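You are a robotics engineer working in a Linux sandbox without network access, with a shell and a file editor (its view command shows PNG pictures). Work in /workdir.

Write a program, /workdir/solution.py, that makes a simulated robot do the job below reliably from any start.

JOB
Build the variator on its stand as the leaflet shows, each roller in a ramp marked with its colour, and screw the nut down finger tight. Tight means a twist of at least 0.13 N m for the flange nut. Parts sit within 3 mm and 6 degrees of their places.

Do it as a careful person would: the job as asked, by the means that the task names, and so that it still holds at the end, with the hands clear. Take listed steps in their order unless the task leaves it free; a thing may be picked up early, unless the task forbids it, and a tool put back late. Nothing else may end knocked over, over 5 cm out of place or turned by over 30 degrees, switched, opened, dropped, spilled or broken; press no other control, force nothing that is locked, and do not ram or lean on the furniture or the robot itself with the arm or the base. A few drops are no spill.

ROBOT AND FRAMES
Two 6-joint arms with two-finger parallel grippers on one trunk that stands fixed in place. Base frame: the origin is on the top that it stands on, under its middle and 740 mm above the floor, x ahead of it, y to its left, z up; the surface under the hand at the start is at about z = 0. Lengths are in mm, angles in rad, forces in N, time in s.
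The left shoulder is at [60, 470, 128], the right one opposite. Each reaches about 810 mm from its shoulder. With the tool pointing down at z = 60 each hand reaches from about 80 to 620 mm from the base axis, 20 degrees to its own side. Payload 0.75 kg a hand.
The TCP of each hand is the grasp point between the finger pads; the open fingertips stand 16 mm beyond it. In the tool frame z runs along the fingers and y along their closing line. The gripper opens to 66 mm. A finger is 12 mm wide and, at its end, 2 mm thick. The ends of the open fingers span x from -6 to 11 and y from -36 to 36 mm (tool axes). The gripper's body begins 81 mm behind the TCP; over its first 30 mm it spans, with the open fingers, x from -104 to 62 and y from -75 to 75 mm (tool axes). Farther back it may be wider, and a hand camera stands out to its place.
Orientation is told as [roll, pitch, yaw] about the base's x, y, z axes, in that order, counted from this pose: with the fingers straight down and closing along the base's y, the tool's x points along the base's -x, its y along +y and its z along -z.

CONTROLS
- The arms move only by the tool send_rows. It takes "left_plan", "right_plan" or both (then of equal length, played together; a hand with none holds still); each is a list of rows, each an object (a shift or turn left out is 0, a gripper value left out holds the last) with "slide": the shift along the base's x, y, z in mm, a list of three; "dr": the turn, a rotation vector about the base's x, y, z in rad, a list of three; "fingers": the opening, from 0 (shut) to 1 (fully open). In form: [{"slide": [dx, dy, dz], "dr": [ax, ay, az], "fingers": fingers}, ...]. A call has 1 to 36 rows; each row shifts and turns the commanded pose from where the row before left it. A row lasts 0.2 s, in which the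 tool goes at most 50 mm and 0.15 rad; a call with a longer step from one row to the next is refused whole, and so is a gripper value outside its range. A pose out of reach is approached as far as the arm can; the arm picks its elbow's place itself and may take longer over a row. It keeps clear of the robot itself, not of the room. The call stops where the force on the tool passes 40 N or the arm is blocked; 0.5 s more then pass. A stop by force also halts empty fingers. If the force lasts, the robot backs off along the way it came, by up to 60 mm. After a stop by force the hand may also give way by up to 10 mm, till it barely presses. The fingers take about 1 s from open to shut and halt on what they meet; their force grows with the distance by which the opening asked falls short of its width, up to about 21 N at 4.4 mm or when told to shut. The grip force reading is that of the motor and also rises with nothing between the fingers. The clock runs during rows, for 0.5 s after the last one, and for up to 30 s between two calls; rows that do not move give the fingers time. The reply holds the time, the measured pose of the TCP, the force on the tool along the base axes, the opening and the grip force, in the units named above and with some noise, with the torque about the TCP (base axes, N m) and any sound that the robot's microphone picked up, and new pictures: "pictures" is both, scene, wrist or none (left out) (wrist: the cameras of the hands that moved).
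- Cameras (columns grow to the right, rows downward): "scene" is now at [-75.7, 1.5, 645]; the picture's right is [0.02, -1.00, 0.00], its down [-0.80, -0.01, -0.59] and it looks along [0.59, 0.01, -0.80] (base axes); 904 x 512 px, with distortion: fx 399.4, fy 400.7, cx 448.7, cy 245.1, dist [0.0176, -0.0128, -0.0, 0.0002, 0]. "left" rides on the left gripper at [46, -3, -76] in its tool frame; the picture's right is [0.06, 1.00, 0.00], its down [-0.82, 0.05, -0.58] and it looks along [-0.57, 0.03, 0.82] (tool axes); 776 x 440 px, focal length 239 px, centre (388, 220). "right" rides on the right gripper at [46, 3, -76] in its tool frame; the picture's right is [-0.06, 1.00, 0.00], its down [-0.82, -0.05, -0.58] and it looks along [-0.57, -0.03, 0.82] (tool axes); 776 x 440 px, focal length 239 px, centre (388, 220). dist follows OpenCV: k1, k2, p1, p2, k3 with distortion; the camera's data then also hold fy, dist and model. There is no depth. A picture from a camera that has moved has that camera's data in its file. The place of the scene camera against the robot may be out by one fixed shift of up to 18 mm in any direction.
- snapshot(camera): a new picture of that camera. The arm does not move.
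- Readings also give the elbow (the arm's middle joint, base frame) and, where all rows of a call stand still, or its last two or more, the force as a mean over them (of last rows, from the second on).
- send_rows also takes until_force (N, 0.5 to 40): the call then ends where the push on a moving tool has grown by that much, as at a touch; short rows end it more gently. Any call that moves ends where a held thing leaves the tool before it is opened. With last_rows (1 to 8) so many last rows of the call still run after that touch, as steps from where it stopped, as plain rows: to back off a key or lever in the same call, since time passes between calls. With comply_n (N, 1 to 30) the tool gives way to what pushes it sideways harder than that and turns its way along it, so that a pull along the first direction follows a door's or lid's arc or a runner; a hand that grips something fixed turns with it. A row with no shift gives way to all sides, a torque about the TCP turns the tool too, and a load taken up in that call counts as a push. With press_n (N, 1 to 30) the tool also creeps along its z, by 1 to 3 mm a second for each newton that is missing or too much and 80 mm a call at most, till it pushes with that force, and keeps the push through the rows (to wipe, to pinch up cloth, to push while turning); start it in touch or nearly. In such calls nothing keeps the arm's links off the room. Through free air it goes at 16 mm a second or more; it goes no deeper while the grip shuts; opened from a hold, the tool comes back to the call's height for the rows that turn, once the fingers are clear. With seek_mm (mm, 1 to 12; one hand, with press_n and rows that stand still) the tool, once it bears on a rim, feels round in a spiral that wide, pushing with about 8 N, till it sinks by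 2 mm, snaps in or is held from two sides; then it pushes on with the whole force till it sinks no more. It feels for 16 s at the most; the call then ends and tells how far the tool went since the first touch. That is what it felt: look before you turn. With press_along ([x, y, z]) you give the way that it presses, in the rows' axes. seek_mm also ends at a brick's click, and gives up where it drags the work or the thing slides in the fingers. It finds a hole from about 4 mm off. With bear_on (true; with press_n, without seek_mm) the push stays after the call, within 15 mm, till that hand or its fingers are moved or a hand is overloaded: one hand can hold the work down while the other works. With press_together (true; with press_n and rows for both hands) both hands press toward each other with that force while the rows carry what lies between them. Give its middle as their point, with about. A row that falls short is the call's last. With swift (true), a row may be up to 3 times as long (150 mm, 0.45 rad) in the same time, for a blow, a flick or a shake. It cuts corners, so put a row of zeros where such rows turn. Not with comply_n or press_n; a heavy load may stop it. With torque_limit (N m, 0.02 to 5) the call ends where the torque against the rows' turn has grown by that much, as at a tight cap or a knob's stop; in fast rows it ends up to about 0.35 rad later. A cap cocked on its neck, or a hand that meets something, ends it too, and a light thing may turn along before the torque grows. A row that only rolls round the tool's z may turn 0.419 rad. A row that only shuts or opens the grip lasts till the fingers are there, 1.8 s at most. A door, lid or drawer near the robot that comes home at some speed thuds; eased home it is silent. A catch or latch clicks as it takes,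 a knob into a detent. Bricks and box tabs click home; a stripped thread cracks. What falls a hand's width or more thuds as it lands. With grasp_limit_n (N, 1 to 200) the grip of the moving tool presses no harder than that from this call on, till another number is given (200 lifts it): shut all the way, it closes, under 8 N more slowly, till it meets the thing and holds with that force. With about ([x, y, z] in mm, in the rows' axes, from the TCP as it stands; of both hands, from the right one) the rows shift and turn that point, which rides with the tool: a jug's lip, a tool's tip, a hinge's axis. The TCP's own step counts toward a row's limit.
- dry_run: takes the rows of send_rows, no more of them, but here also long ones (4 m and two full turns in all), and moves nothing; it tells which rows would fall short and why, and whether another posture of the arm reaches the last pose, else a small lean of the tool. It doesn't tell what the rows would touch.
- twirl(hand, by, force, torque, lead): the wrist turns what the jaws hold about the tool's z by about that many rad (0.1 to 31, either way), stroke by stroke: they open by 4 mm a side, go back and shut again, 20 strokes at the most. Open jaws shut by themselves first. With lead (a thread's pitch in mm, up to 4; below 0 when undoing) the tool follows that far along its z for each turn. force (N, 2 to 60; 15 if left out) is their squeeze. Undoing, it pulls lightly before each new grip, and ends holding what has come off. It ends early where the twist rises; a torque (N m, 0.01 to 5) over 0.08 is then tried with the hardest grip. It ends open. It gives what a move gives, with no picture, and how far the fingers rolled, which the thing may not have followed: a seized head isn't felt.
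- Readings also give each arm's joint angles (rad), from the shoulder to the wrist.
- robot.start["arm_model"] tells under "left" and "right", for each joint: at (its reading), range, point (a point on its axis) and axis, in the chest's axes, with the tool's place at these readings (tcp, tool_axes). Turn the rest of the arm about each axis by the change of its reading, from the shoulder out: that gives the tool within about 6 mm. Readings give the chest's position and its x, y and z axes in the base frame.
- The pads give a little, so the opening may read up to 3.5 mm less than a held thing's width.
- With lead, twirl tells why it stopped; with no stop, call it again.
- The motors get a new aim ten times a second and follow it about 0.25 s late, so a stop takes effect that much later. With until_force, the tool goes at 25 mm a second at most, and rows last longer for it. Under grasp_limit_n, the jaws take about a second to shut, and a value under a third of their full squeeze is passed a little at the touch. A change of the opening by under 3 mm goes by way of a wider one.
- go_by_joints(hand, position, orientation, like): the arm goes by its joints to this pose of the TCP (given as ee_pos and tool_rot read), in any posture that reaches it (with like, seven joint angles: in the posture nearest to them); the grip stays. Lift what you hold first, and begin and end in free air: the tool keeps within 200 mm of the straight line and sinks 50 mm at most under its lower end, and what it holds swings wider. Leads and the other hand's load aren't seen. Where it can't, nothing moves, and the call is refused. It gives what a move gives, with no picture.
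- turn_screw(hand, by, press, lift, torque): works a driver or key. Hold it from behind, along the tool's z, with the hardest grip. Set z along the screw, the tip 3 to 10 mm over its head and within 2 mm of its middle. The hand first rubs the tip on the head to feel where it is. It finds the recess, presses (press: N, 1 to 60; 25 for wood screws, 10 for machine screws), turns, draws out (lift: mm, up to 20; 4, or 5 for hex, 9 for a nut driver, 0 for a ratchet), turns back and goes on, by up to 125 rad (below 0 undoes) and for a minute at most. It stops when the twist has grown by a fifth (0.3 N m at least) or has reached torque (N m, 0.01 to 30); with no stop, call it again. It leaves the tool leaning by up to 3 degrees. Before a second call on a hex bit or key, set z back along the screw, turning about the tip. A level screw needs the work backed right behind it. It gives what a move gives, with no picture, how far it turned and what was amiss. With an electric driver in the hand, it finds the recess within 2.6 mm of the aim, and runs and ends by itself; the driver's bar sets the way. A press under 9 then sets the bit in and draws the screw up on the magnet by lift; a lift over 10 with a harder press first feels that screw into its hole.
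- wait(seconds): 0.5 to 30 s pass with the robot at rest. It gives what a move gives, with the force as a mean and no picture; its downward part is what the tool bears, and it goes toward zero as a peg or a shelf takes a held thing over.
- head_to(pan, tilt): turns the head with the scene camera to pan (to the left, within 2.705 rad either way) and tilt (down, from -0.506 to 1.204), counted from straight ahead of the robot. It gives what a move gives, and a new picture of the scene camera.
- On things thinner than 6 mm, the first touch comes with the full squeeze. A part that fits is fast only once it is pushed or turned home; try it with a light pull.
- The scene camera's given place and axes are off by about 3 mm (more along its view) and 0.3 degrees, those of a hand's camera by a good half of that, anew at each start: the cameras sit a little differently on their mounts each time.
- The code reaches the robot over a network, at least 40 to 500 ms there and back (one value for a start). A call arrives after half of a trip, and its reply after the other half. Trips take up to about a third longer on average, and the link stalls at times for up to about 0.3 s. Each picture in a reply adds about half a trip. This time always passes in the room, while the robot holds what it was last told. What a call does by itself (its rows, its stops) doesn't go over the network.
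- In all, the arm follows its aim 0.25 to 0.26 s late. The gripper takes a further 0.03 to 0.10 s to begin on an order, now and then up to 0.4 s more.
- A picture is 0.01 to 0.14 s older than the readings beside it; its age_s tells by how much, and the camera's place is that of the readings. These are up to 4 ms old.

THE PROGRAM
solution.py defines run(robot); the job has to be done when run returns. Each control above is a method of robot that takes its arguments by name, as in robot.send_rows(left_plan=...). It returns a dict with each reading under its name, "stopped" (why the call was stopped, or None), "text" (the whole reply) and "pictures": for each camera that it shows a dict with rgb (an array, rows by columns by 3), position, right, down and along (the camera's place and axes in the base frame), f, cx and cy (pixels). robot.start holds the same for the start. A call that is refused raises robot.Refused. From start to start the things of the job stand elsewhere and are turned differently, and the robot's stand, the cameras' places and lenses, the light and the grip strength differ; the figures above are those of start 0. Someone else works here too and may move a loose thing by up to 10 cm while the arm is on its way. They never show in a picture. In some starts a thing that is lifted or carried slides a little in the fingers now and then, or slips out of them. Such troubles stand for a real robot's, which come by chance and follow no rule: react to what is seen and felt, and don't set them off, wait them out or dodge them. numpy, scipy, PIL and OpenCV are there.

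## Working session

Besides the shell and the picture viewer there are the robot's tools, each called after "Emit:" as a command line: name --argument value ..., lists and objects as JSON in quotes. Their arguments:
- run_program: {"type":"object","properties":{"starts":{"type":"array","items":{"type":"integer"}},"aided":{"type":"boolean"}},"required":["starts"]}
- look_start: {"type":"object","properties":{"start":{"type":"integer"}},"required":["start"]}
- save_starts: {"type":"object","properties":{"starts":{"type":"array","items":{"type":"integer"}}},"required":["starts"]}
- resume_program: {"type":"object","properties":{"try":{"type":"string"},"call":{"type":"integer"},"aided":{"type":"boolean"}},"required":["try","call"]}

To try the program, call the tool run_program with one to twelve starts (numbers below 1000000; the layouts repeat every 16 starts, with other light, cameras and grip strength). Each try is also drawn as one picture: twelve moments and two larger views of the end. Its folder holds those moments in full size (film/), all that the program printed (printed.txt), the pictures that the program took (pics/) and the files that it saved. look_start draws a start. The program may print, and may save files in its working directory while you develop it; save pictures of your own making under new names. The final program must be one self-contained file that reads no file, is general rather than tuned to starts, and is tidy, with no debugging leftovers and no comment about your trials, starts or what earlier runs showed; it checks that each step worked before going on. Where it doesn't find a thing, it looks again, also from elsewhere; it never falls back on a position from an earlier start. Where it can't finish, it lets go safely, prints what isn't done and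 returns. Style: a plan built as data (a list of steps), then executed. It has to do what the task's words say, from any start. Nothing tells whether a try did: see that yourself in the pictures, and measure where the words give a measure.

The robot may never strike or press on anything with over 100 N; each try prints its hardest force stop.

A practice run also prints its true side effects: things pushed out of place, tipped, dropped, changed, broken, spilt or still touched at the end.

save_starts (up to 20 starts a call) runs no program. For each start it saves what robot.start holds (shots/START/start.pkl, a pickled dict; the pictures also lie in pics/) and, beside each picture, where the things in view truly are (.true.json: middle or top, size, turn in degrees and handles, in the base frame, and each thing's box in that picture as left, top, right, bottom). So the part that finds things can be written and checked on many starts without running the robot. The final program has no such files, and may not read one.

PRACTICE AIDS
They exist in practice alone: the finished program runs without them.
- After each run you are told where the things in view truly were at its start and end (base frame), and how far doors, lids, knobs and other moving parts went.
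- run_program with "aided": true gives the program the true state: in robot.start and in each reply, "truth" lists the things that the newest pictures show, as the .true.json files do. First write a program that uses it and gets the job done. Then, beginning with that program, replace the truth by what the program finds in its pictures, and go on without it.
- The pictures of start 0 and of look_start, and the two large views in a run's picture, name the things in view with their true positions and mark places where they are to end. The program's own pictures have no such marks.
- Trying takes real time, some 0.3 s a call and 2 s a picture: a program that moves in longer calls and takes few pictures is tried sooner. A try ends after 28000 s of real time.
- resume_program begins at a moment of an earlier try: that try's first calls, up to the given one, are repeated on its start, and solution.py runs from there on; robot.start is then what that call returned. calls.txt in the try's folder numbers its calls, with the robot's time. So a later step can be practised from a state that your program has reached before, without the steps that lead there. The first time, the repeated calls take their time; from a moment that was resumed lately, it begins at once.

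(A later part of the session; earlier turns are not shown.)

```bash
cd /workdir && ls -la . src dev && cat src/1_base.py src/2_vision.py
```

```text
.:
total 80
drwxr-xr-x  9 agent agent  4096 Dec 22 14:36 .
drwxr-xr-x 22 root  root   4096 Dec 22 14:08 ..
drwxr-xr-x  2 agent agent  4096 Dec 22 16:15 dev
drwxr-xr-x  2 agent agent  4096 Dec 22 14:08 pics
drwxr-xr-x 19 agent agent  4096 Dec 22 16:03 runs
drwxr-xr-x 38 agent agent  4096 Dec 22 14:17 shots
-rw-r--r--  1 agent agent 38384 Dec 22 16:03 solution.py
drwxr-xr-x  2 agent agent  4096 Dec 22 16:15 src
drwxr-xr-x  3 agent agent  4096 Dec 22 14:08 start0
drwxr-xr-x  2 agent agent  4096 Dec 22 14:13 v

dev:
total 212
drwxr-xr-x 2 agent agent  4096 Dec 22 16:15 .
drwxr-xr-x 9 agent agent  4096 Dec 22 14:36 ..
-rw-r--r-- 1 agent agent   478 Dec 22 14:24 an1.py
-rw-r--r-- 1 agent agent   855 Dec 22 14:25 an2.py
-rw-r--r-- 1 agent agent  2134 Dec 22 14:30 an3.py
-rw-r--r-- 1 agent agent  1569 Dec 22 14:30 an4.py
-rw-r--r-- 1 agent agent   691 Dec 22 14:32 an5.py
-rw-r--r-- 1 agent agent   671 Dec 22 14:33 an6.py
-rw-r--r-- 1 agent agent  2625 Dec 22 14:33 an7.py
-rw-r--r-- 1 agent agent  2000 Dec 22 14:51 an8.py
-rw-r--r-- 1 agent agent  1345 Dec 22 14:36 b1.py
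-rw-r--r-- 1 agent agent  1688 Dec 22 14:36 b2.py
-rw-r--r-- 1 agent agent  3716 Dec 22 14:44 devlib.py
-rw-r--r-- 1 agent agent  2846 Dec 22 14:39 exp1.py
-rw-r--r-- 1 agent agent   831 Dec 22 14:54 exp2.py
-rw-r--r-- 1 agent agent  5994 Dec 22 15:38 exp3.py
-rw-r--r-- 1 agent agent  1724 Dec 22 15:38 exp4.py
-rw-r--r-- 1 agent agent  3063 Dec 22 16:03 exp5.py
-rw-r--r-- 1 agent agent  1514 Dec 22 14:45 exph.py
-rw-r--r-- 1 agent agent  1308 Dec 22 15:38 hooks.py
-rw-r--r-- 1 agent agent  1320 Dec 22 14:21 kin.py
-rw-r--r-- 1 agent agent   816 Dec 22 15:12 lay.py
-rw-r--r-- 1 agent agent  1384 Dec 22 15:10 p0.py
-rw-r--r-- 1 agent agent  2214 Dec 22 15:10 p1.py
-rw-r--r-- 1 agent agent   235 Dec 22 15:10 p2.py
-rw-r--r-- 1 agent agent  1434 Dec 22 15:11 p2b.py
-rw-r--r-- 1 agent agent  1049 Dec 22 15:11 p2c.py
-rw-r--r-- 1 agent agent  1707 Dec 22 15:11 p3.py
-rw-r--r-- 1 agent agent   957 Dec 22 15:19 p4.py
-rw-r--r-- 1 agent agent 74547 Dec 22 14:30 pnp.pkl
-rw-r--r-- 1 agent agent  1527 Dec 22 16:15 sv.py
-rw-r--r-- 1 agent agent   460 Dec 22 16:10 t.py
-rw-r--r-- 1 agent agent  1991 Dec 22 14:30 vis0.py
-rw-r--r-- 1 agent agent   805 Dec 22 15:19 vw.py

src:
total 56
drwxr-xr-x 2 agent agent  4096 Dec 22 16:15 .
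drwxr-xr-x 9 agent agent  4096 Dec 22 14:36 ..
-rw-r--r-- 1 agent agent  2703 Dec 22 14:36 1_base.py
-rw-r--r-- 1 agent agent 10471 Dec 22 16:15 2_vision.py
-rw-r--r-- 1 agent agent  8486 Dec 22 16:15 3_shapes.py
-rw-r--r-- 1 agent agent  8990 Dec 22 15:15 4_arm.py
-rw-r--r-- 1 agent agent  6091 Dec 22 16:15 5_bench.py
"""Builds the variator on its stand: sleeve, pulley, red and green rollers, ramp plate, flange nut.

The scene camera gives the rough places of the parts. The hand cameras then fit edge models of
the parts and of the stand, and every grip and every fit is steered by those pictures. The right
hand assembles; the left one passes over what lies beyond the right one's reach.
Lengths are in mm and angles in rad; z = 0 is the table.
"""
from collections import namedtuple

import cv2
import numpy as np
from scipy.optimize import least_squares
from scipy.spatial.transform import Rotation

X, Y, Z = np.eye(3)
TOOL_DOWN = np.diag([-1.0, 1.0, -1.0])
DEG = np.pi / 180


class Failed(Exception):
    """A step could not be done."""


# ---------------------------------------------------------------- geometry

def turn(vector):
    return Rotation.from_rotvec(vector).as_matrix()


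def turn_vector(matrix):
    return Rotation.from_matrix(matrix).as_rotvec()


def unit(v):
    return v / np.maximum(np.linalg.norm(v, axis=-1, keepdims=True), 1e-12)


def norm(v):
    return float(np.linalg.norm(v))


def wrap(angle, period=2 * np.pi):
    return (angle + period / 2) % period - period / 2


def heading(v):
    return float(np.arctan2(v[1], v[0]))


def toward(angle):
    return np.array([np.cos(angle), np.sin(angle), 0.0])


def flat(v):
    return np.array([v[0], v[1], 0.0])


def swing(a, b):
    """The least turn that takes direction a to direction b."""
    axis = np.cross(a, b)
    if norm(axis) < 1e-9:
        axis = np.cross(a, X if abs(a[0]) < 0.9 else Y)
    return turn(unit(axis) * np.arctan2(norm(np.cross(a, b)), a @ b))


class Pose(namedtuple("Pose", "p R")):
    """A position and a rotation matrix; a @ b chains two of them."""

    def __matmul__(self, other):
        return Pose(self.p + self.R @ other.p, self.R @ other.R)

    def inverse(self):
        return Pose(-self.R.T @ self.p, self.R.T)

    def points(self, local):
        return np.asarray(local) @ self.R.T + self.p

    def shifted(self, by):
        return Pose(self.p + by, self.R)

    def at_height(self, z):
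        return Pose(flat(self.p) + z * Z, self.R)

    @property
    def axis(self):
        return self.R[:, 2]

    @property
    def tilt(self):
        return float(np.arccos(np.clip(self.R[2, 2], -1, 1)))

    @property
    def yaw(self):
        return float(np.arctan2(self.R[1, 0] - self.R[0, 1], self.R[0, 0] + self.R[1, 1]))


def upright(p, yaw=0.0):
    return Pose(np.array(p, float), turn(yaw * Z))


def tool_turn(yaw, lean=0.0):
    """The tool pointing down; a lean over 0 swings the fingertips away from the hand camera."""
    return turn(yaw * Z) @ turn(-lean * Y) @ TOOL_DOWN


# ---------------------------------------------------------------- pictures and edge fitting

# Colour steps from the inside of an edge to its outside; ANY takes a step of any kind.
ANY = np.zeros(3)
LIGHT = unit(np.array([1.0, 1.0, 1.0]))
DARK = -LIGHT
BLUE = unit(np.array([-1.0, 0.0, 1.0]))
RED = unit(np.array([1.0, -1.6, 0.5]))
GREEN = unit(np.array([-1.0, 1.0, 0.0]))
BRASS = unit(np.array([0.4, 0.6, -1.0]))

# Corners of a finger's gripping face in the tool frame, y counted outward from that face.
FINGER = np.array([[8.9, 0.1, 17.2], [-1.2, -0.1, 16.5], [-11.8, 3.0, -11.5], [11.5, 17.3, -5.7]])
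FINGERTIP = np.array([3.8, 0.0, 16.5])

# Samples of a thing's edges: points, tangents, outward directions and colour steps.
Edges = namedtuple("Edges", "points along out tone")
# A fitted pose, with the share of its edges that were found and the number that were in view.
Fit = namedtuple("Fit", "pose share count")


class View:
    """A picture with its camera; the camera's z looks ahead and its x to the picture's right."""

    def __init__(self, picture, camera=None):
        self.rgb = np.asarray(picture["rgb"], np.float32)
        self.camera = camera or camera_of(picture)
        self.focal = np.array([picture["f"], picture.get("fy", picture["f"])], float)
        self.centre = np.array([picture["cx"], picture["cy"]], float) - 0.5
        self.dist = np.array(picture.get("dist", np.zeros(5)), float)
        self.clear = np.ones(self.rgb.shape[:2], np.float32)

    def project(self, points):
        local = (points - self.camera.p) @ self.camera.R
        xy = local[..., :2] / np.maximum(local[..., 2:], 1.0)
        if self.dist.any():
            k1, k2, p1, p2, k3 = self.dist
            x, y = xy[..., 0], xy[..., 1]
            r2 = np.minimum(x * x + y * y, 3.0)
            gain = 1 + r2 * (k1 + r2 * (k2 + r2 * k3))
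            xy = np.stack([x * gain + 2 * p1 * x * y + p2 * (r2 + 2 * x * x),
                           y * gain + 2 * p2 * x * y + p1 * (r2 + 2 * y * y)], -1)
        return xy * self.focal + self.centre

    def along_sight(self, point, z):
        """The point at this height that lies behind the same pixel."""
        return self.camera.p + (point - self.camera.p) * (z - self.camera.p[2]) / (point[2] - self.camera.p[2])

    def sees(self, pixels):
        return sample(self.clear, pixels) > 0.99

    def hide(self, points, margin=2):
        """Masks the picture of the convex body around these points."""
        hull = cv2.convexHull(np.clip(self.project(points), -4000, 4000).round().astype(np.int32))
        cv2.fillConvexPoly(self.clear, hull, 0)
        cv2.polylines(self.clear, [hull], True, 0, 2 * margin + 1)

    def hide_fingers(self, tool, width):
        for side in (-1, 1):
            tip, heel, back, edge = FINGER
            body = np.array([tip, heel, heel + 3 * (back - heel), tip + 3 * (edge - tip),
                             tip + [0.5, 2.5, 0], [16, 70, -45], [0, 0, -45]])
            self.hide(tool.points(body * [1, side, 1] + side * width / 2 * Y))


def camera_of(picture):
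    axes = np.array([picture["right"], picture["down"], picture["along"]], float).T
    return Pose(np.array(picture["position"], float), turn(turn_vector(axes)))


def sample(image, pixels):
    """The image at these pixels, interpolated; zero outside it."""
    rows = np.asarray(pixels, np.float32).reshape(-1, 2)
    padded = np.concatenate([rows, np.zeros((-len(rows) % 512, 2), np.float32)]).reshape(-1, 512, 2)
    values = cv2.remap(image, padded, None, cv2.INTER_LINEAR).reshape((-1,) + image.shape[2:])
    return values[:len(rows)].reshape(np.shape(pixels)[:-1] + image.shape[2:])


def edges(points, along, out, tone):
    points = np.atleast_2d(points)
    return Edges(points, *(np.broadcast_to(v, points.shape) for v in (along, out, tone)))


def join(parts):
    return Edges(*(np.concatenate(column) for column in zip(*parts)))


def keep(part, wanted):
    return Edges(*(column[wanted] for column in part))


def line(a, b, out, tone, count, inset=0.1):
    a, b = np.array(a, float), np.array(b, float)
    return edges(a + np.linspace(inset, 1 - inset, count)[:, None] * (b - a), unit(b - a), out, tone)


def ring(radius, z, tone, count, outward=1, span=(0, 360)):
    angle = np.interp(np.arange(count) + 0.5, [0, count], span) * DEG
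    radial = np.c_[np.cos(angle), np.sin(angle), np.zeros(count)]
    return edges(radius * radial + z * Z, np.cross(Z, radial), outward * radial, tone)


def turned(part, angle):
    R = turn(angle * Z)
    return Edges(part.points @ R.T, part.along @ R.T, part.out @ R.T, part.tone)


def near_side(part, eye, near=True):
    """Those samples of a ring that lie on the side of its cylinder which the eye sees."""
    facing = np.sum((eye - part.points) * unit(part.points * [1, 1, 0]), 1) > 0
    return keep(part, facing == near)


def flanks(radius, z0, z1, eye, tone, count):
    """The two outlines of a cylinder's side."""
    half = np.arccos(min(radius / max(norm(eye[:2]), 1e-6), 1.0))
    normals = [toward(heading(eye) + side * half) for side in (-1, 1)]
    both = join([line(radius * n + z0 * Z, radius * n + z1 * Z, n, tone, count) for n in normals])
    return keep(both, np.full(2 * count, half > 0.3))


def unhidden(part, eye, radius, z0, z1):
    """Those samples which a cylinder about the z axis does not hide from the eye."""
    rise = eye[2] - part.points[:, 2:]
    ends = np.clip((np.array([z0, z1]) - part.points[:, 2:]) / np.where(abs(rise) < 1e-6, 1e-6, rise), 0, 1)
    run = eye[:2] - part.points[:, :2]
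    closest = -np.sum(part.points[:, :2] * run, 1) / np.maximum(np.sum(run * run, 1), 1e-9)
    t = np.clip(closest, ends.min(1), ends.max(1))
    inside = np.linalg.norm(part.points[:, :2] + t[:, None] * run, axis=1) < radius
    return keep(part, ~inside | (ends[:, 0] == ends[:, 1]))


def outline(view, shape, pose):
    """A shape's edges as this view would show them, with their pixels and outward normals."""
    part = shape(pose.inverse().points(view.camera.p))
    pixels = view.project(pose.points(part.points))
    along = view.project(pose.points(part.points + 0.1 * part.along)) - pixels
    out = view.project(pose.points(part.points + 0.1 * part.out)) - pixels
    normals = unit(along[:, ::-1] * [1, -1])
    normals *= np.where(np.sum(normals * out, 1, keepdims=True) < 0, -1, 1)
    return part, pixels, normals


def step_strength(change, tone):
    """How much of the wanted colour step there is in these changes of colour."""
    signed = np.maximum(-np.sum(change * tone, -1), 0)
    return np.where(np.any(tone != 0, -1), signed, np.linalg.norm(change, axis=-1))


def find_edges(view, pixels, normals, tone, reach):
    """For each sample: how far along its normal the likeliest edge lies, and its strength."""
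    offsets = np.arange(-reach - 1, reach + 1.01, 0.5)
    across = pixels[:, None] + normals[:, None] * offsets[:, None]
    sideways = (normals[:, ::-1] * [1, -1])[:, None]
    colours = sum(sample(view.rgb, across + k * sideways) for k in (-1, 0, 1)) / 3
    strength = step_strength(colours[:, 2:] - colours[:, :-2], tone[:, None])
    offsets, across = offsets[2:-2], across[:, 2:-2]
    before, middle, after = strength[:, :-2], strength[:, 1:-1], strength[:, 2:]
    crest = (middle >= before) & (middle > after) & view.sees(across)
    merit = crest * np.sqrt(middle) * np.exp(-0.5 * (offsets / reach) ** 2)
    best = (np.arange(len(pixels)), merit.argmax(1))
    bend = np.minimum(before[best] - 2 * middle[best] + after[best], -1e-6)
    shift = offsets[best[1]] + np.clip(0.25 * (before[best] - after[best]) / bend, -0.5, 0.5)
    return shift, middle[best] * crest[best]


def fit_shape(view, shape, guess, slack, reaches=(6, 4, 3, 2, 2), prior=None):
    """Fits a shape's edges to the picture. slack: how far it may lie from the prior, along and
    about x, y and z."""
    pose, prior = guess, prior or guess
    stiffness = 1 / np.array(slack, float)
    for reach in reaches:
        part, pixels, normals = outline(view, shape, pose)
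        seen = view.sees(pixels)
        if seen.sum() < 8:
            return Fit(guess, 0.0, 0)
        part, pixels, normals = keep(part, seen), pixels[seen], normals[seen]
        shift, strength = find_edges(view, pixels, normals, part.tone, reach)
        found = pixels + normals * shift[:, None]
        trust = np.clip((strength - 3) / 12, 0, 1)
        for scale in np.array([0.5, 0.3, 0.2, 0.2]) * reach:
            points = pose.points(part.points)
            pixels = view.project(points)
            miss = np.sum((found - pixels) * normals, 1)
            slope = np.stack([np.sum((view.project(points + 0.01 * a) - pixels) * normals, 1) / 0.01
                              for a in (X, Y, Z)], 1)
            slope = np.c_[slope, np.cross(points - pose.p, slope)]
            weight = trust / (1 + (miss / scale) ** 2) ** 2
            off = np.r_[prior.p - pose.p, turn_vector(prior.R @ pose.R.T)]
            step = np.linalg.solve(slope.T @ (slope * weight[:, None]) + np.diag(stiffness ** 2),
                                   slope.T @ (weight * miss) + stiffness ** 2 * off)
            pose = Pose(pose.p + step[:3], turn(step[3:]) @ pose.R)
    return Fit(pose, float(np.mean((abs(miss) < 0.8) & (strength > 5))), len(miss))


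def scan(view, shape, poses, shifts, blur=1.2):
    """How well the shape's edges meet the picture's at each pose (rows) and shift (columns)."""
    smooth = cv2.GaussianBlur(view.rgb, (0, 0), blur)
    du, dv = (cv2.Sobel(smooth, cv2.CV_32F, dx, 1 - dx, ksize=1) / 2 for dx in (1, 0))
    size = np.sqrt(np.sum(du * du + dv * dv, 2, keepdims=True)) + 4.0
    du, dv = du / size * view.clear[..., None], dv / size * view.clear[..., None]
    scores = []
    for pose in poses:
        part, _, normals = outline(view, shape, pose)
        pixels = view.project(pose.points(part.points) + shifts[:, None])
        change = sample(du, pixels) * normals[:, :1] + sample(dv, pixels) * normals[:, 1:]
        seen = sample(view.clear, pixels).sum(1)
        scores.append(step_strength(change, part.tone).sum(1) / np.maximum(seen, 0.6 * len(normals)))
    return np.array(scores)


def disc(radius, step):
    """Level shifts on a grid, out to this radius."""
    ticks = np.arange(-np.floor(radius / step), radius / step + 0.01) * step
    grid = np.stack(np.meshgrid(ticks, ticks, [0.0]), -1).reshape(-1, 3)
    return grid[np.linalg.norm(grid, axis=1) <= radius]
```

```bash
cd /workdir && cat src/3_shapes.py src/4_arm.py
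```

```text
# ---------------------------------------------------------------- the things, as edge models
# Each takes the eye's place in the thing's own frame, whose origin is the middle of its foot.

BOARD = np.array([130.0, 330.0, 10.0])             # half depth, half width, top
LEAFLET_RISE = unit(np.array([0.5, 0.0, 1.0]))
SHAFT_TOP = 78.0


def board(eye):
    sides = []
    for normal, half, span in ((X, 130, 330), (-X, 130, 330), (Y, 330, 130), (-Y, 330, 130)):
        middle, across = half * normal + BOARD[2] * Z, span * np.cross(Z, normal)
        sides.append(line(middle - across, middle + across, normal, -BLUE, span // 6, 0.02))
    return join(sides)


def leaflet(eye):
    sides = [line(s * 210 * Y, s * 210 * Y + 200 * LEAFLET_RISE, s * Y, LIGHT, 15) for s in (-1, 1)]
    return join(sides + [line(-210 * Y, 210 * Y, -X, LIGHT, 40, 0.03)])


def stand_base(eye):
    sides = []
    for normal, half, span in ((X, 50, 65), (-X, 50, 65), (Y, 65, 50), (-Y, 65, 50)):
        middle = half * normal + (1.1 if eye @ normal > half else 13.4) * Z
        across = span * np.cross(Z, normal)
        sides.append(line(middle - across, middle + across, normal, BLUE, 24, 0.05))
    return join(sides)


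def shaft_end(eye):
    return join([flanks(5.95, 67, 75, eye, ANY, 5), near_side(ring(5.4, 76.7, ANY, 24), eye, False)])


def bare_stand(eye):
    low = join([stand_base(eye), ring(21.3, 22.6, -BLUE, 40), ring(13.1, 22.6, LIGHT, 24, -1)])
    return join([unhidden(low, eye, 8.5, 13, 78), flanks(7.3, 33, 61, eye, ANY, 10), shaft_end(eye)])


def sleeved_stand(eye):
    low = unhidden(join([stand_base(eye), ring(21.3, 22.6, -BLUE, 40)]), eye, 13, 13, 55)
    return join([unhidden(low, eye, 8.5, 13, 78), shaft_end(eye)])


def sleeve(eye):
    steep = abs(eye[2] - 19) > norm(eye[:2])
    parts = [flanks(12, 2, 36, eye, ANY, 6 if steep else 16)]
    for end, side in ((0, -1), (38, 1)):
        facing = side * (eye[2] - end) > 0
        if facing or not steep:
            parts.append(near_side(ring(12, end - 1.1 * side, LIGHT if steep else ANY, 32), eye))
        if facing:
            parts += [ring(10.6, end, ANY, 32), ring(7.35, end - 1.2 * side, LIGHT if steep else ANY, 24, -1)]
    return join(parts)


def pulley_sixth(tone):
    """One ramp, along x: the edges on the rim, and those down in the dish."""
    rim = [ring(radius, 27, step, count, outward, span)
           for radius, outward in ((54.55, 1), (52.2, -1))
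           for step, count, span in ((tone, 4, (-6.3, 6.3)), (ANY, 6, (10, 50)))]
    dish = [line([x, -5.85, z], [x, 5.85, z], out, tone, 4, 0.15) for x, z, out in ((39.05, 9.5, -X), (49.85, 12.1, X))]
    for side in (-1, 1):
        end = toward(side * 7.9 * DEG)
        rim.append(line(52.2 * end + 27 * Z, 54.55 * end + 27 * Z, side * Y, tone, 2, 0.35))
        dish.append(line([39.05, side * 5.85, 9.5], [49.85, side * 5.85, 12.1], side * Y, tone, 4, 0.15))
        dish += [line([22, side * y, 17.1], [48, side * y, 17.1], out * side * Y, LIGHT, 5)
                 for y, out in ((8.85, -1), (10.55, 1))]
    return join(rim), join(dish)


PULLEY_RIM, PULLEY_DISH = (join([turned(pulley_sixth((RED, GREEN)[k % 2])[level], k * 60 * DEG) for k in range(6)])
                           for level in (0, 1))


def pulley_rim(eye):
    return join([PULLEY_RIM, unhidden(ring(57, 2.95, ANY, 48), eye, 55.3, 4, 27)])


def pulley(eye):
    dish = unhidden(PULLEY_DISH, eye, 16.5, 11, 28)
    at_rim = dish.points + (27 - dish.points[:, 2:]) / (eye[2] - dish.points[:, 2:]) * (eye - dish.points)
    return join([pulley_rim(eye), keep(dish, np.linalg.norm(at_rim[:, :2], axis=1) < 51.5),
                 ring(15.9, 28, LIGHT, 24), ring(13.8, 28, BRASS, 24)])


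def roller(tone):
    def shape(eye):
        parts = [flanks(8.65, 0, 13.3, eye, tone, 8)]
        for end, side in ((0, -1), (13.3, 1)):
            averted = side * (eye[2] - end) < 0
            rim = near_side(ring(8.65, end, tone, 28), eye, averted)
            parts.append(rim._replace(out=rim.out * 0.01 + side * Z) if averted else rim)
        return join(parts)
    return shape


def plate(eye):
    parts = [ring(7.57, 20.5, LIGHT, 24, -1), near_side(ring(13.77, 20.5, LIGHT, 32), eye)]
    for angle in np.array([30, 150, 270]) * DEG:
        local = turn(-angle * Z) @ eye
        slide = [ring(50.6, 1, BRASS, 20, 1, (12, 108)), line([42.9, -2.8, 7.25], [42.9, 2.8, 7.25], X, ANY, 2, 0.3)]
        if local[0] > 39.2:
            slide.append(line([39.2, -6.9, 7.25], [39.2, 6.9, 7.25], -X, -BRASS, 6))
        for side in (-1, 1):
            y, slot = side * 6.9, side * 2.8
            flank = ([39.2, y, 7.25], [47.3, y, 7.25]) if side * local[1] < 6.9 else ([39.2, y, 5.1], [49.3, y, 1.5])
            slide += [line(*flank, side * Y, -BRASS, 5),
                      line([42.9, slot, 7.25], [50.35, slot, 7.25], -side * Y, ANY, 3, 0.25),
                      line([50.35, slot, 7.25], [50.35, y, 7.25], X, ANY, 2, 0.3)]
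        parts.append(turned(join(slide), angle))
    return join(parts)


def nut(eye):
    flats = [turned(line([8.5, -4.9, 11.6], [8.5, 4.9, 11.6], X, ANY, 5, 0.2), k * 60 * DEG) for k in range(6)]
    return join(flats + [ring(5.5, 11.6, LIGHT, 20, -1), unhidden(ring(12, 1.6, ANY, 32), eye, 9.9, 3, 11.6)])


def fingertips(width):
    def shape(eye):
        parts = []
        for side in (-1, 1):
            tip, heel, back, edge = FINGER * [1, side, 1] + side * width / 2 * Y
            parts += [line(tip, heel, -side * Y, DARK, 8, 0.2),
                      line(heel, heel + 0.6 * (back - heel), -side * Y, DARK, 16, 0.07),
                      line(tip, tip + 0.55 * (edge - tip), X + Z, DARK, 16)]
        return join(parts)
    return shape


# ---------------------------------------------------------------- the parts

# A way of lying on the bench: the tilt, the height of the middle, and the headings and spins that
# look different, all angles in degrees.
Rest = namedtuple("Rest", "tilt lift headings spins")

# width: between the fingers. grip: the height on its axis at which it is held, and depth: how far
# the fingertips go beyond that. seat: the height of its foot on the stand.
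Kind = namedtuple("Kind", "name shape tone radius height width grip depth seat rests")

SLEEVE = Kind("sleeve", sleeve, None, 12, 38, 24, 28, 6, 16.5,
              [Rest(0, 19, [0], [0]), Rest(90, 12, range(0, 180, 12), [0])])
PULLEY = Kind("pulley", pulley, None, 57, 28, 31.8, 24, 4.5, 24.2, [Rest(0, 14, [0], range(0, 120, 8))])
PLATE = Kind("ramp plate", plate, None, 51, 20.5, 27.5, 17.4, 3.5, 43.6, [Rest(0, 10.2, [0], range(0, 120, 8))])
NUT = Kind("flange nut", nut, None, 12, 11.6, 17, 7.6, 3.2, 65.4,
           [Rest(0, 5.8, [0], [0, 20, 40]), Rest(35, 8, range(0, 360, 30), [0, 30])])
RED_ROLLER, GREEN_ROLLER = (
    Kind(name, roller(tone), tone, 9, 13.3, 13.3, 6.65, 0, None, [Rest(90, 9, range(0, 180, 15), [0]), Rest(0, 6.7, [0], [0])])
    for name, tone in (("red roller", RED), ("green roller", GREEN)))


def middle_of(kind, pose):
    return pose.points(kind.height / 2 * Z)


def best_fit(view, shape, poses, radius, slack, tries=3):
    """Scans these poses over level shifts up to the radius, and fits the likeliest ones."""
    pixel = norm(poses[0].p - view.camera.p) / view.focal[0]
    step = max(1.3 * pixel, radius / 16)
    shifts = disc(radius, step)
    scores = scan(view, shape, poses, shifts, 0.8 * step / pixel)
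    reach = int(2 + 2 * step / pixel)
    fits = []
    for _ in range(tries):
        i, j = np.unravel_index(scores.argmax(), scores.shape)
        fits.append(fit_shape(view, shape, poses[i].shifted(shifts[j]), slack, (reach, reach, 3, 2, 2)))
        scores[i, np.linalg.norm(shifts - shifts[j], axis=1) < 3 * step] = 0
    return max(fits, key=lambda fit: fit.share)


def search(view, kind, spot, radius, floors):
    """The best fit of a part that lies in any of its ways near the line of sight to this spot."""
    fits = []
    for rest in kind.rests:
        turns = [turn(a * DEG * Z) @ turn(rest.tilt * DEG * Y) @ turn(b * DEG * Z)
                 for a in rest.headings for b in rest.spins]
        poses = [Pose(view.along_sight(spot, floor + rest.lift) - R[:, 2] * kind.height / 2, R)
                 for floor in floors for R in turns]
        lean = 0.2 if rest.tilt % 90 else 0.1 if kind.radius > 20 else 0.04
        fits.append(best_fit(view, kind.shape, poses, radius, [8, 8, 3, lean, lean, 0.2]))
    return max(fits, key=lambda fit: fit.share)


# ---------------------------------------------------------------- the arms

FULL_OPENING = 66.0
REACH = 580.0                                                  # shoulder to wrist, elbow still bent
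PLAY = np.array([3.0, 17.0, 9.0, 5.0, 4.5, 4.0]) * 1e-3        # a joint lags its order by about this


class Dropped(Failed):
    """The hand has lost what it held."""


class Arm:
    """One arm. Its poses are true ones: the readings corrected by what its camera has measured."""

    def __init__(self, cell, side):
        start = cell.robot.start
        model = start["arm_model"][side]
        chest = Pose(np.array(start["chest position"]), np.array(start["chest axes"]).T)
        self.cell, self.side = cell, side
        self.used = [i for i, axis in enumerate(model["axis"]) if any(axis)]
        self.rest = np.array(model["at"])[self.used]
        self.limits = np.array(model["range"])[self.used]
        self.pivots = chest.points(np.array(model["point"])[self.used])
        self.axes = unit(np.array(model["axis"])[self.used] @ chest.R.T)
        self.tool = chest @ Pose(np.array(model["tcp"]), turn(turn_vector(np.array(model["tool_axes"]).T)))
        self.shoulder = self.pivots[1]
        self.hand_length = norm(self.tool.p - self.pivots[4])
        self.errors = np.zeros(15)
        self.sightings = []
        self.play, self.sag = PLAY.copy(), np.zeros(6)
        self.read(start)
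        self.order = self.q.copy()
        self.mount = self.chain(self.q)[0].inverse() @ camera_of(start["pictures"][side])

    # -- kinematics

    def chain(self, q):
        """The tool's pose at these joint angles, and its Jacobian."""
        link, axes, pivots = Pose(np.zeros(3), np.eye(3)), [], []
        turns = turn(self.axes * (q - self.rest)[:, None])
        for axis, pivot, R in zip(self.axes, self.pivots, turns):
            axes.append(link.R @ axis)
            pivots.append(link.points(pivot))
            link = link @ Pose(pivot - R @ pivot, R)
        tool = link @ self.tool
        return tool, np.r_[np.cross(axes, tool.p - np.array(pivots)).T, np.array(axes).T]

    def solve(self, pose, q):
        """The joint angles near q that give this pose, or None."""
        for _ in range(40):
            tool, jacobian = self.chain(q)
            miss = np.r_[pose.p - tool.p, turn_vector(pose.R @ tool.R.T)]
            step = np.linalg.lstsq(jacobian, miss, rcond=1e-7)[0]
            q = q + step * min(1.0, 0.3 / max(abs(step).max(), 1e-12))
            if abs(step).max() < 1e-6:
                return q
        return None

    def true_pose(self, q, errors=None):
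        """errors: six joint offsets, the base's shift, and the tool's shift and turn."""
        e = self.errors if errors is None else errors
        return (self.chain(q + e[:6])[0] @ Pose(e[9:12], turn(e[12:]))).shifted(e[6:9])

    def joints_for(self, pose, seed=None):
        """The readings at which the tool truly has this pose; None if it is out of reach."""
        e = self.errors
        plain = pose.shifted(-e[6:9]) @ Pose(e[9:12], turn(e[12:])).inverse()
        wrist = plain.p - self.hand_length * plain.axis - self.shoulder
        if norm(wrist) > REACH + 14:
            return None
        if seed is None:
            bearing = heading(wrist) * self.axes[0, 2]
            roll = wrap(heading(wrist) - heading(plain.R[:, 1]) + np.pi / 2) * (self.axes[5] @ self.tool.axis)
            seed = np.array([bearing, 0.2, 1.3, 0.0, 1.5, roll])
        q = self.solve(plain, seed + e[:6])
        if q is None:
            return None
        q = q - e[:6]
        inside = np.all((q > self.limits[:, 0] + 0.03) & (q < self.limits[:, 1] - 0.03))
        return q if inside else None

    def reaches(self, *poses):
        return all(norm(pose.p - self.hand_length * pose.axis - self.shoulder) <= REACH
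                   and self.joints_for(pose) is not None for pose in poses)

    def bearing(self, point):
        return heading(point - self.shoulder)

    def read(self, reply):
        angles = Rotation.from_euler("xyz", reply[self.side + "_tool_rot"])
        told = Pose(np.array(reply[self.side + "_ee_pos"], float), angles.as_matrix() @ TOOL_DOWN)
        rough = np.array(reply[self.side + "_joint angles"])[self.used]
        exact = self.solve(told, rough)
        self.q = exact if exact is not None and abs(exact - rough).max() < 0.02 else rough
        self.width = reply[self.side + "_width"]
        self.squeeze = reply[self.side + "_grasp_force"]
        self.picture = reply["pictures"].get(self.side) if reply.get("pictures") else None

    @property
    def pose(self):
        return self.true_pose(self.q)

    def calibrate(self, camera):
        """Learns the arm's errors from one more true pose of its camera."""
        self.sightings.append((self.q.copy(), camera))
        spread = np.r_[np.array([1, 0.5, 0.7, 3, 3, 4]) * DEG, [5, 5, 3], [1, 1, 1], np.full(3, 0.2 * DEG)]

        def misses(errors):
            found = [(self.true_pose(q, errors), seen @ self.mount.inverse()) for q, seen in self.sightings]
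            return np.concatenate([errors / spread] + [
                np.r_[(a.p - b.p) / 0.4, turn_vector(a.R @ b.R.T) / (0.12 * DEG)] for a, b in found])

        self.errors = least_squares(misses, self.errors, x_scale=spread).x

    # -- moving

    def track(self, goals, pace):
        """Joint angles along straight lines through the goals, a row apart."""
        track = [self.q]
        for goal in goals:
            first, begin = track[-1], self.true_pose(track[-1])
            last = self.joints_for(goal)
            if last is None:
                raise Failed(f"the {self.side} hand cannot reach {goal.p.round()}")
            turning = max(norm(turn_vector(goal.R @ begin.R.T)), abs(last - first)[3:].max())
            rows = int(np.ceil(max(norm(goal.p - begin.p) / pace, turning / 0.12, 1)))
            for t in np.arange(1, rows) / rows:
                between = first + t * (last - first)
                wanted = Pose(begin.p + t * (goal.p - begin.p), self.true_pose(between).R)
                straight = self.joints_for(wanted, between)
                track.append(between if straight is None else straight)
            track.append(last)
        return np.array(track)

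    def send(self, orders, opening=None, look=False):
        """Plays these joint orders as rows."""
        rows, poses = [], [self.chain(q)[0] for q in [self.order] + list(orders)]
        for a, b in zip(poses, poses[1:]):
            slide, dr = b.p - a.p, turn_vector(b.R @ a.R.T)
            parts = int(max(norm(slide) / 49, norm(dr) / 0.147)) + 1
            rows += [{"slide": (slide / parts).tolist(), "dr": (dr / parts).tolist()} for _ in range(parts)]
        if opening is not None:
            rows[0]["fingers"] = opening / FULL_OPENING
        for first in range(0, len(rows), 36):
            pictures = "wrist" if look and first + 36 >= len(rows) else "none"
            reply = self.cell.call("send_rows", pictures=pictures, **{self.side + "_plan": rows[first:first + 36]})
            if reply["stopped"]:
                self.order = self.q + self.sag
                return reply["stopped"]
        self.order = orders[-1]
        return None

    def move(self, *goals, pace=35.0, opening=None, look=False, free=True):
        """Goes through these poses. Each joint is led by its friction, so that it keeps to the
        track, and is eased at the end. A free move, which touches nothing, also teaches that lead."""
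        track = self.track(goals, pace)
        sense = np.sign(np.diff(track, axis=0)) * (np.ptp(track, axis=0) > 3e-4)
        orders = [track[0] + 0.8 * sense[0] * self.play] + list(track[1:] + sense * self.play)
        orders += [orders[-1], track[-1]]
        stopped = self.send([q + self.sag for q in orders], opening, look)
        if stopped:
            raise Failed(f"the {self.side} hand was stopped: {stopped}")
        if free:
            short = np.clip(track[-1] - self.q, -0.02, 0.02) * abs(sense[-1])
            self.sag += 0.55 * short
            self.play = np.clip(self.play + 0.3 * short * sense[-1], 0.3 * PLAY, 2.5 * PLAY)

    def settle(self, goal, within=0.4, look=False):
        """Goes to a pose and corrects until the readings agree with it."""
        for _ in range(5):
            miss = goal.p - self.pose.p
            if norm(miss * [1, 1, 0.5]) < within and norm(turn_vector(goal.R @ self.pose.R.T)) < within * DEG:
                break
            self.move(goal, pace=12.0)
        return self.look() if look else None

    def set_fingers(self, opening):
        self.cell.call("send_rows", **{self.side + "_plan": [{"fingers": opening / FULL_OPENING}]})

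    def look(self):
        if self.picture is None:
            self.picture = self.cell.robot.snapshot(camera=self.side)["pictures"][self.side]
        view = View(self.picture, self.pose @ self.mount)
        view.hide_fingers(self.pose, self.width)
        return view
```

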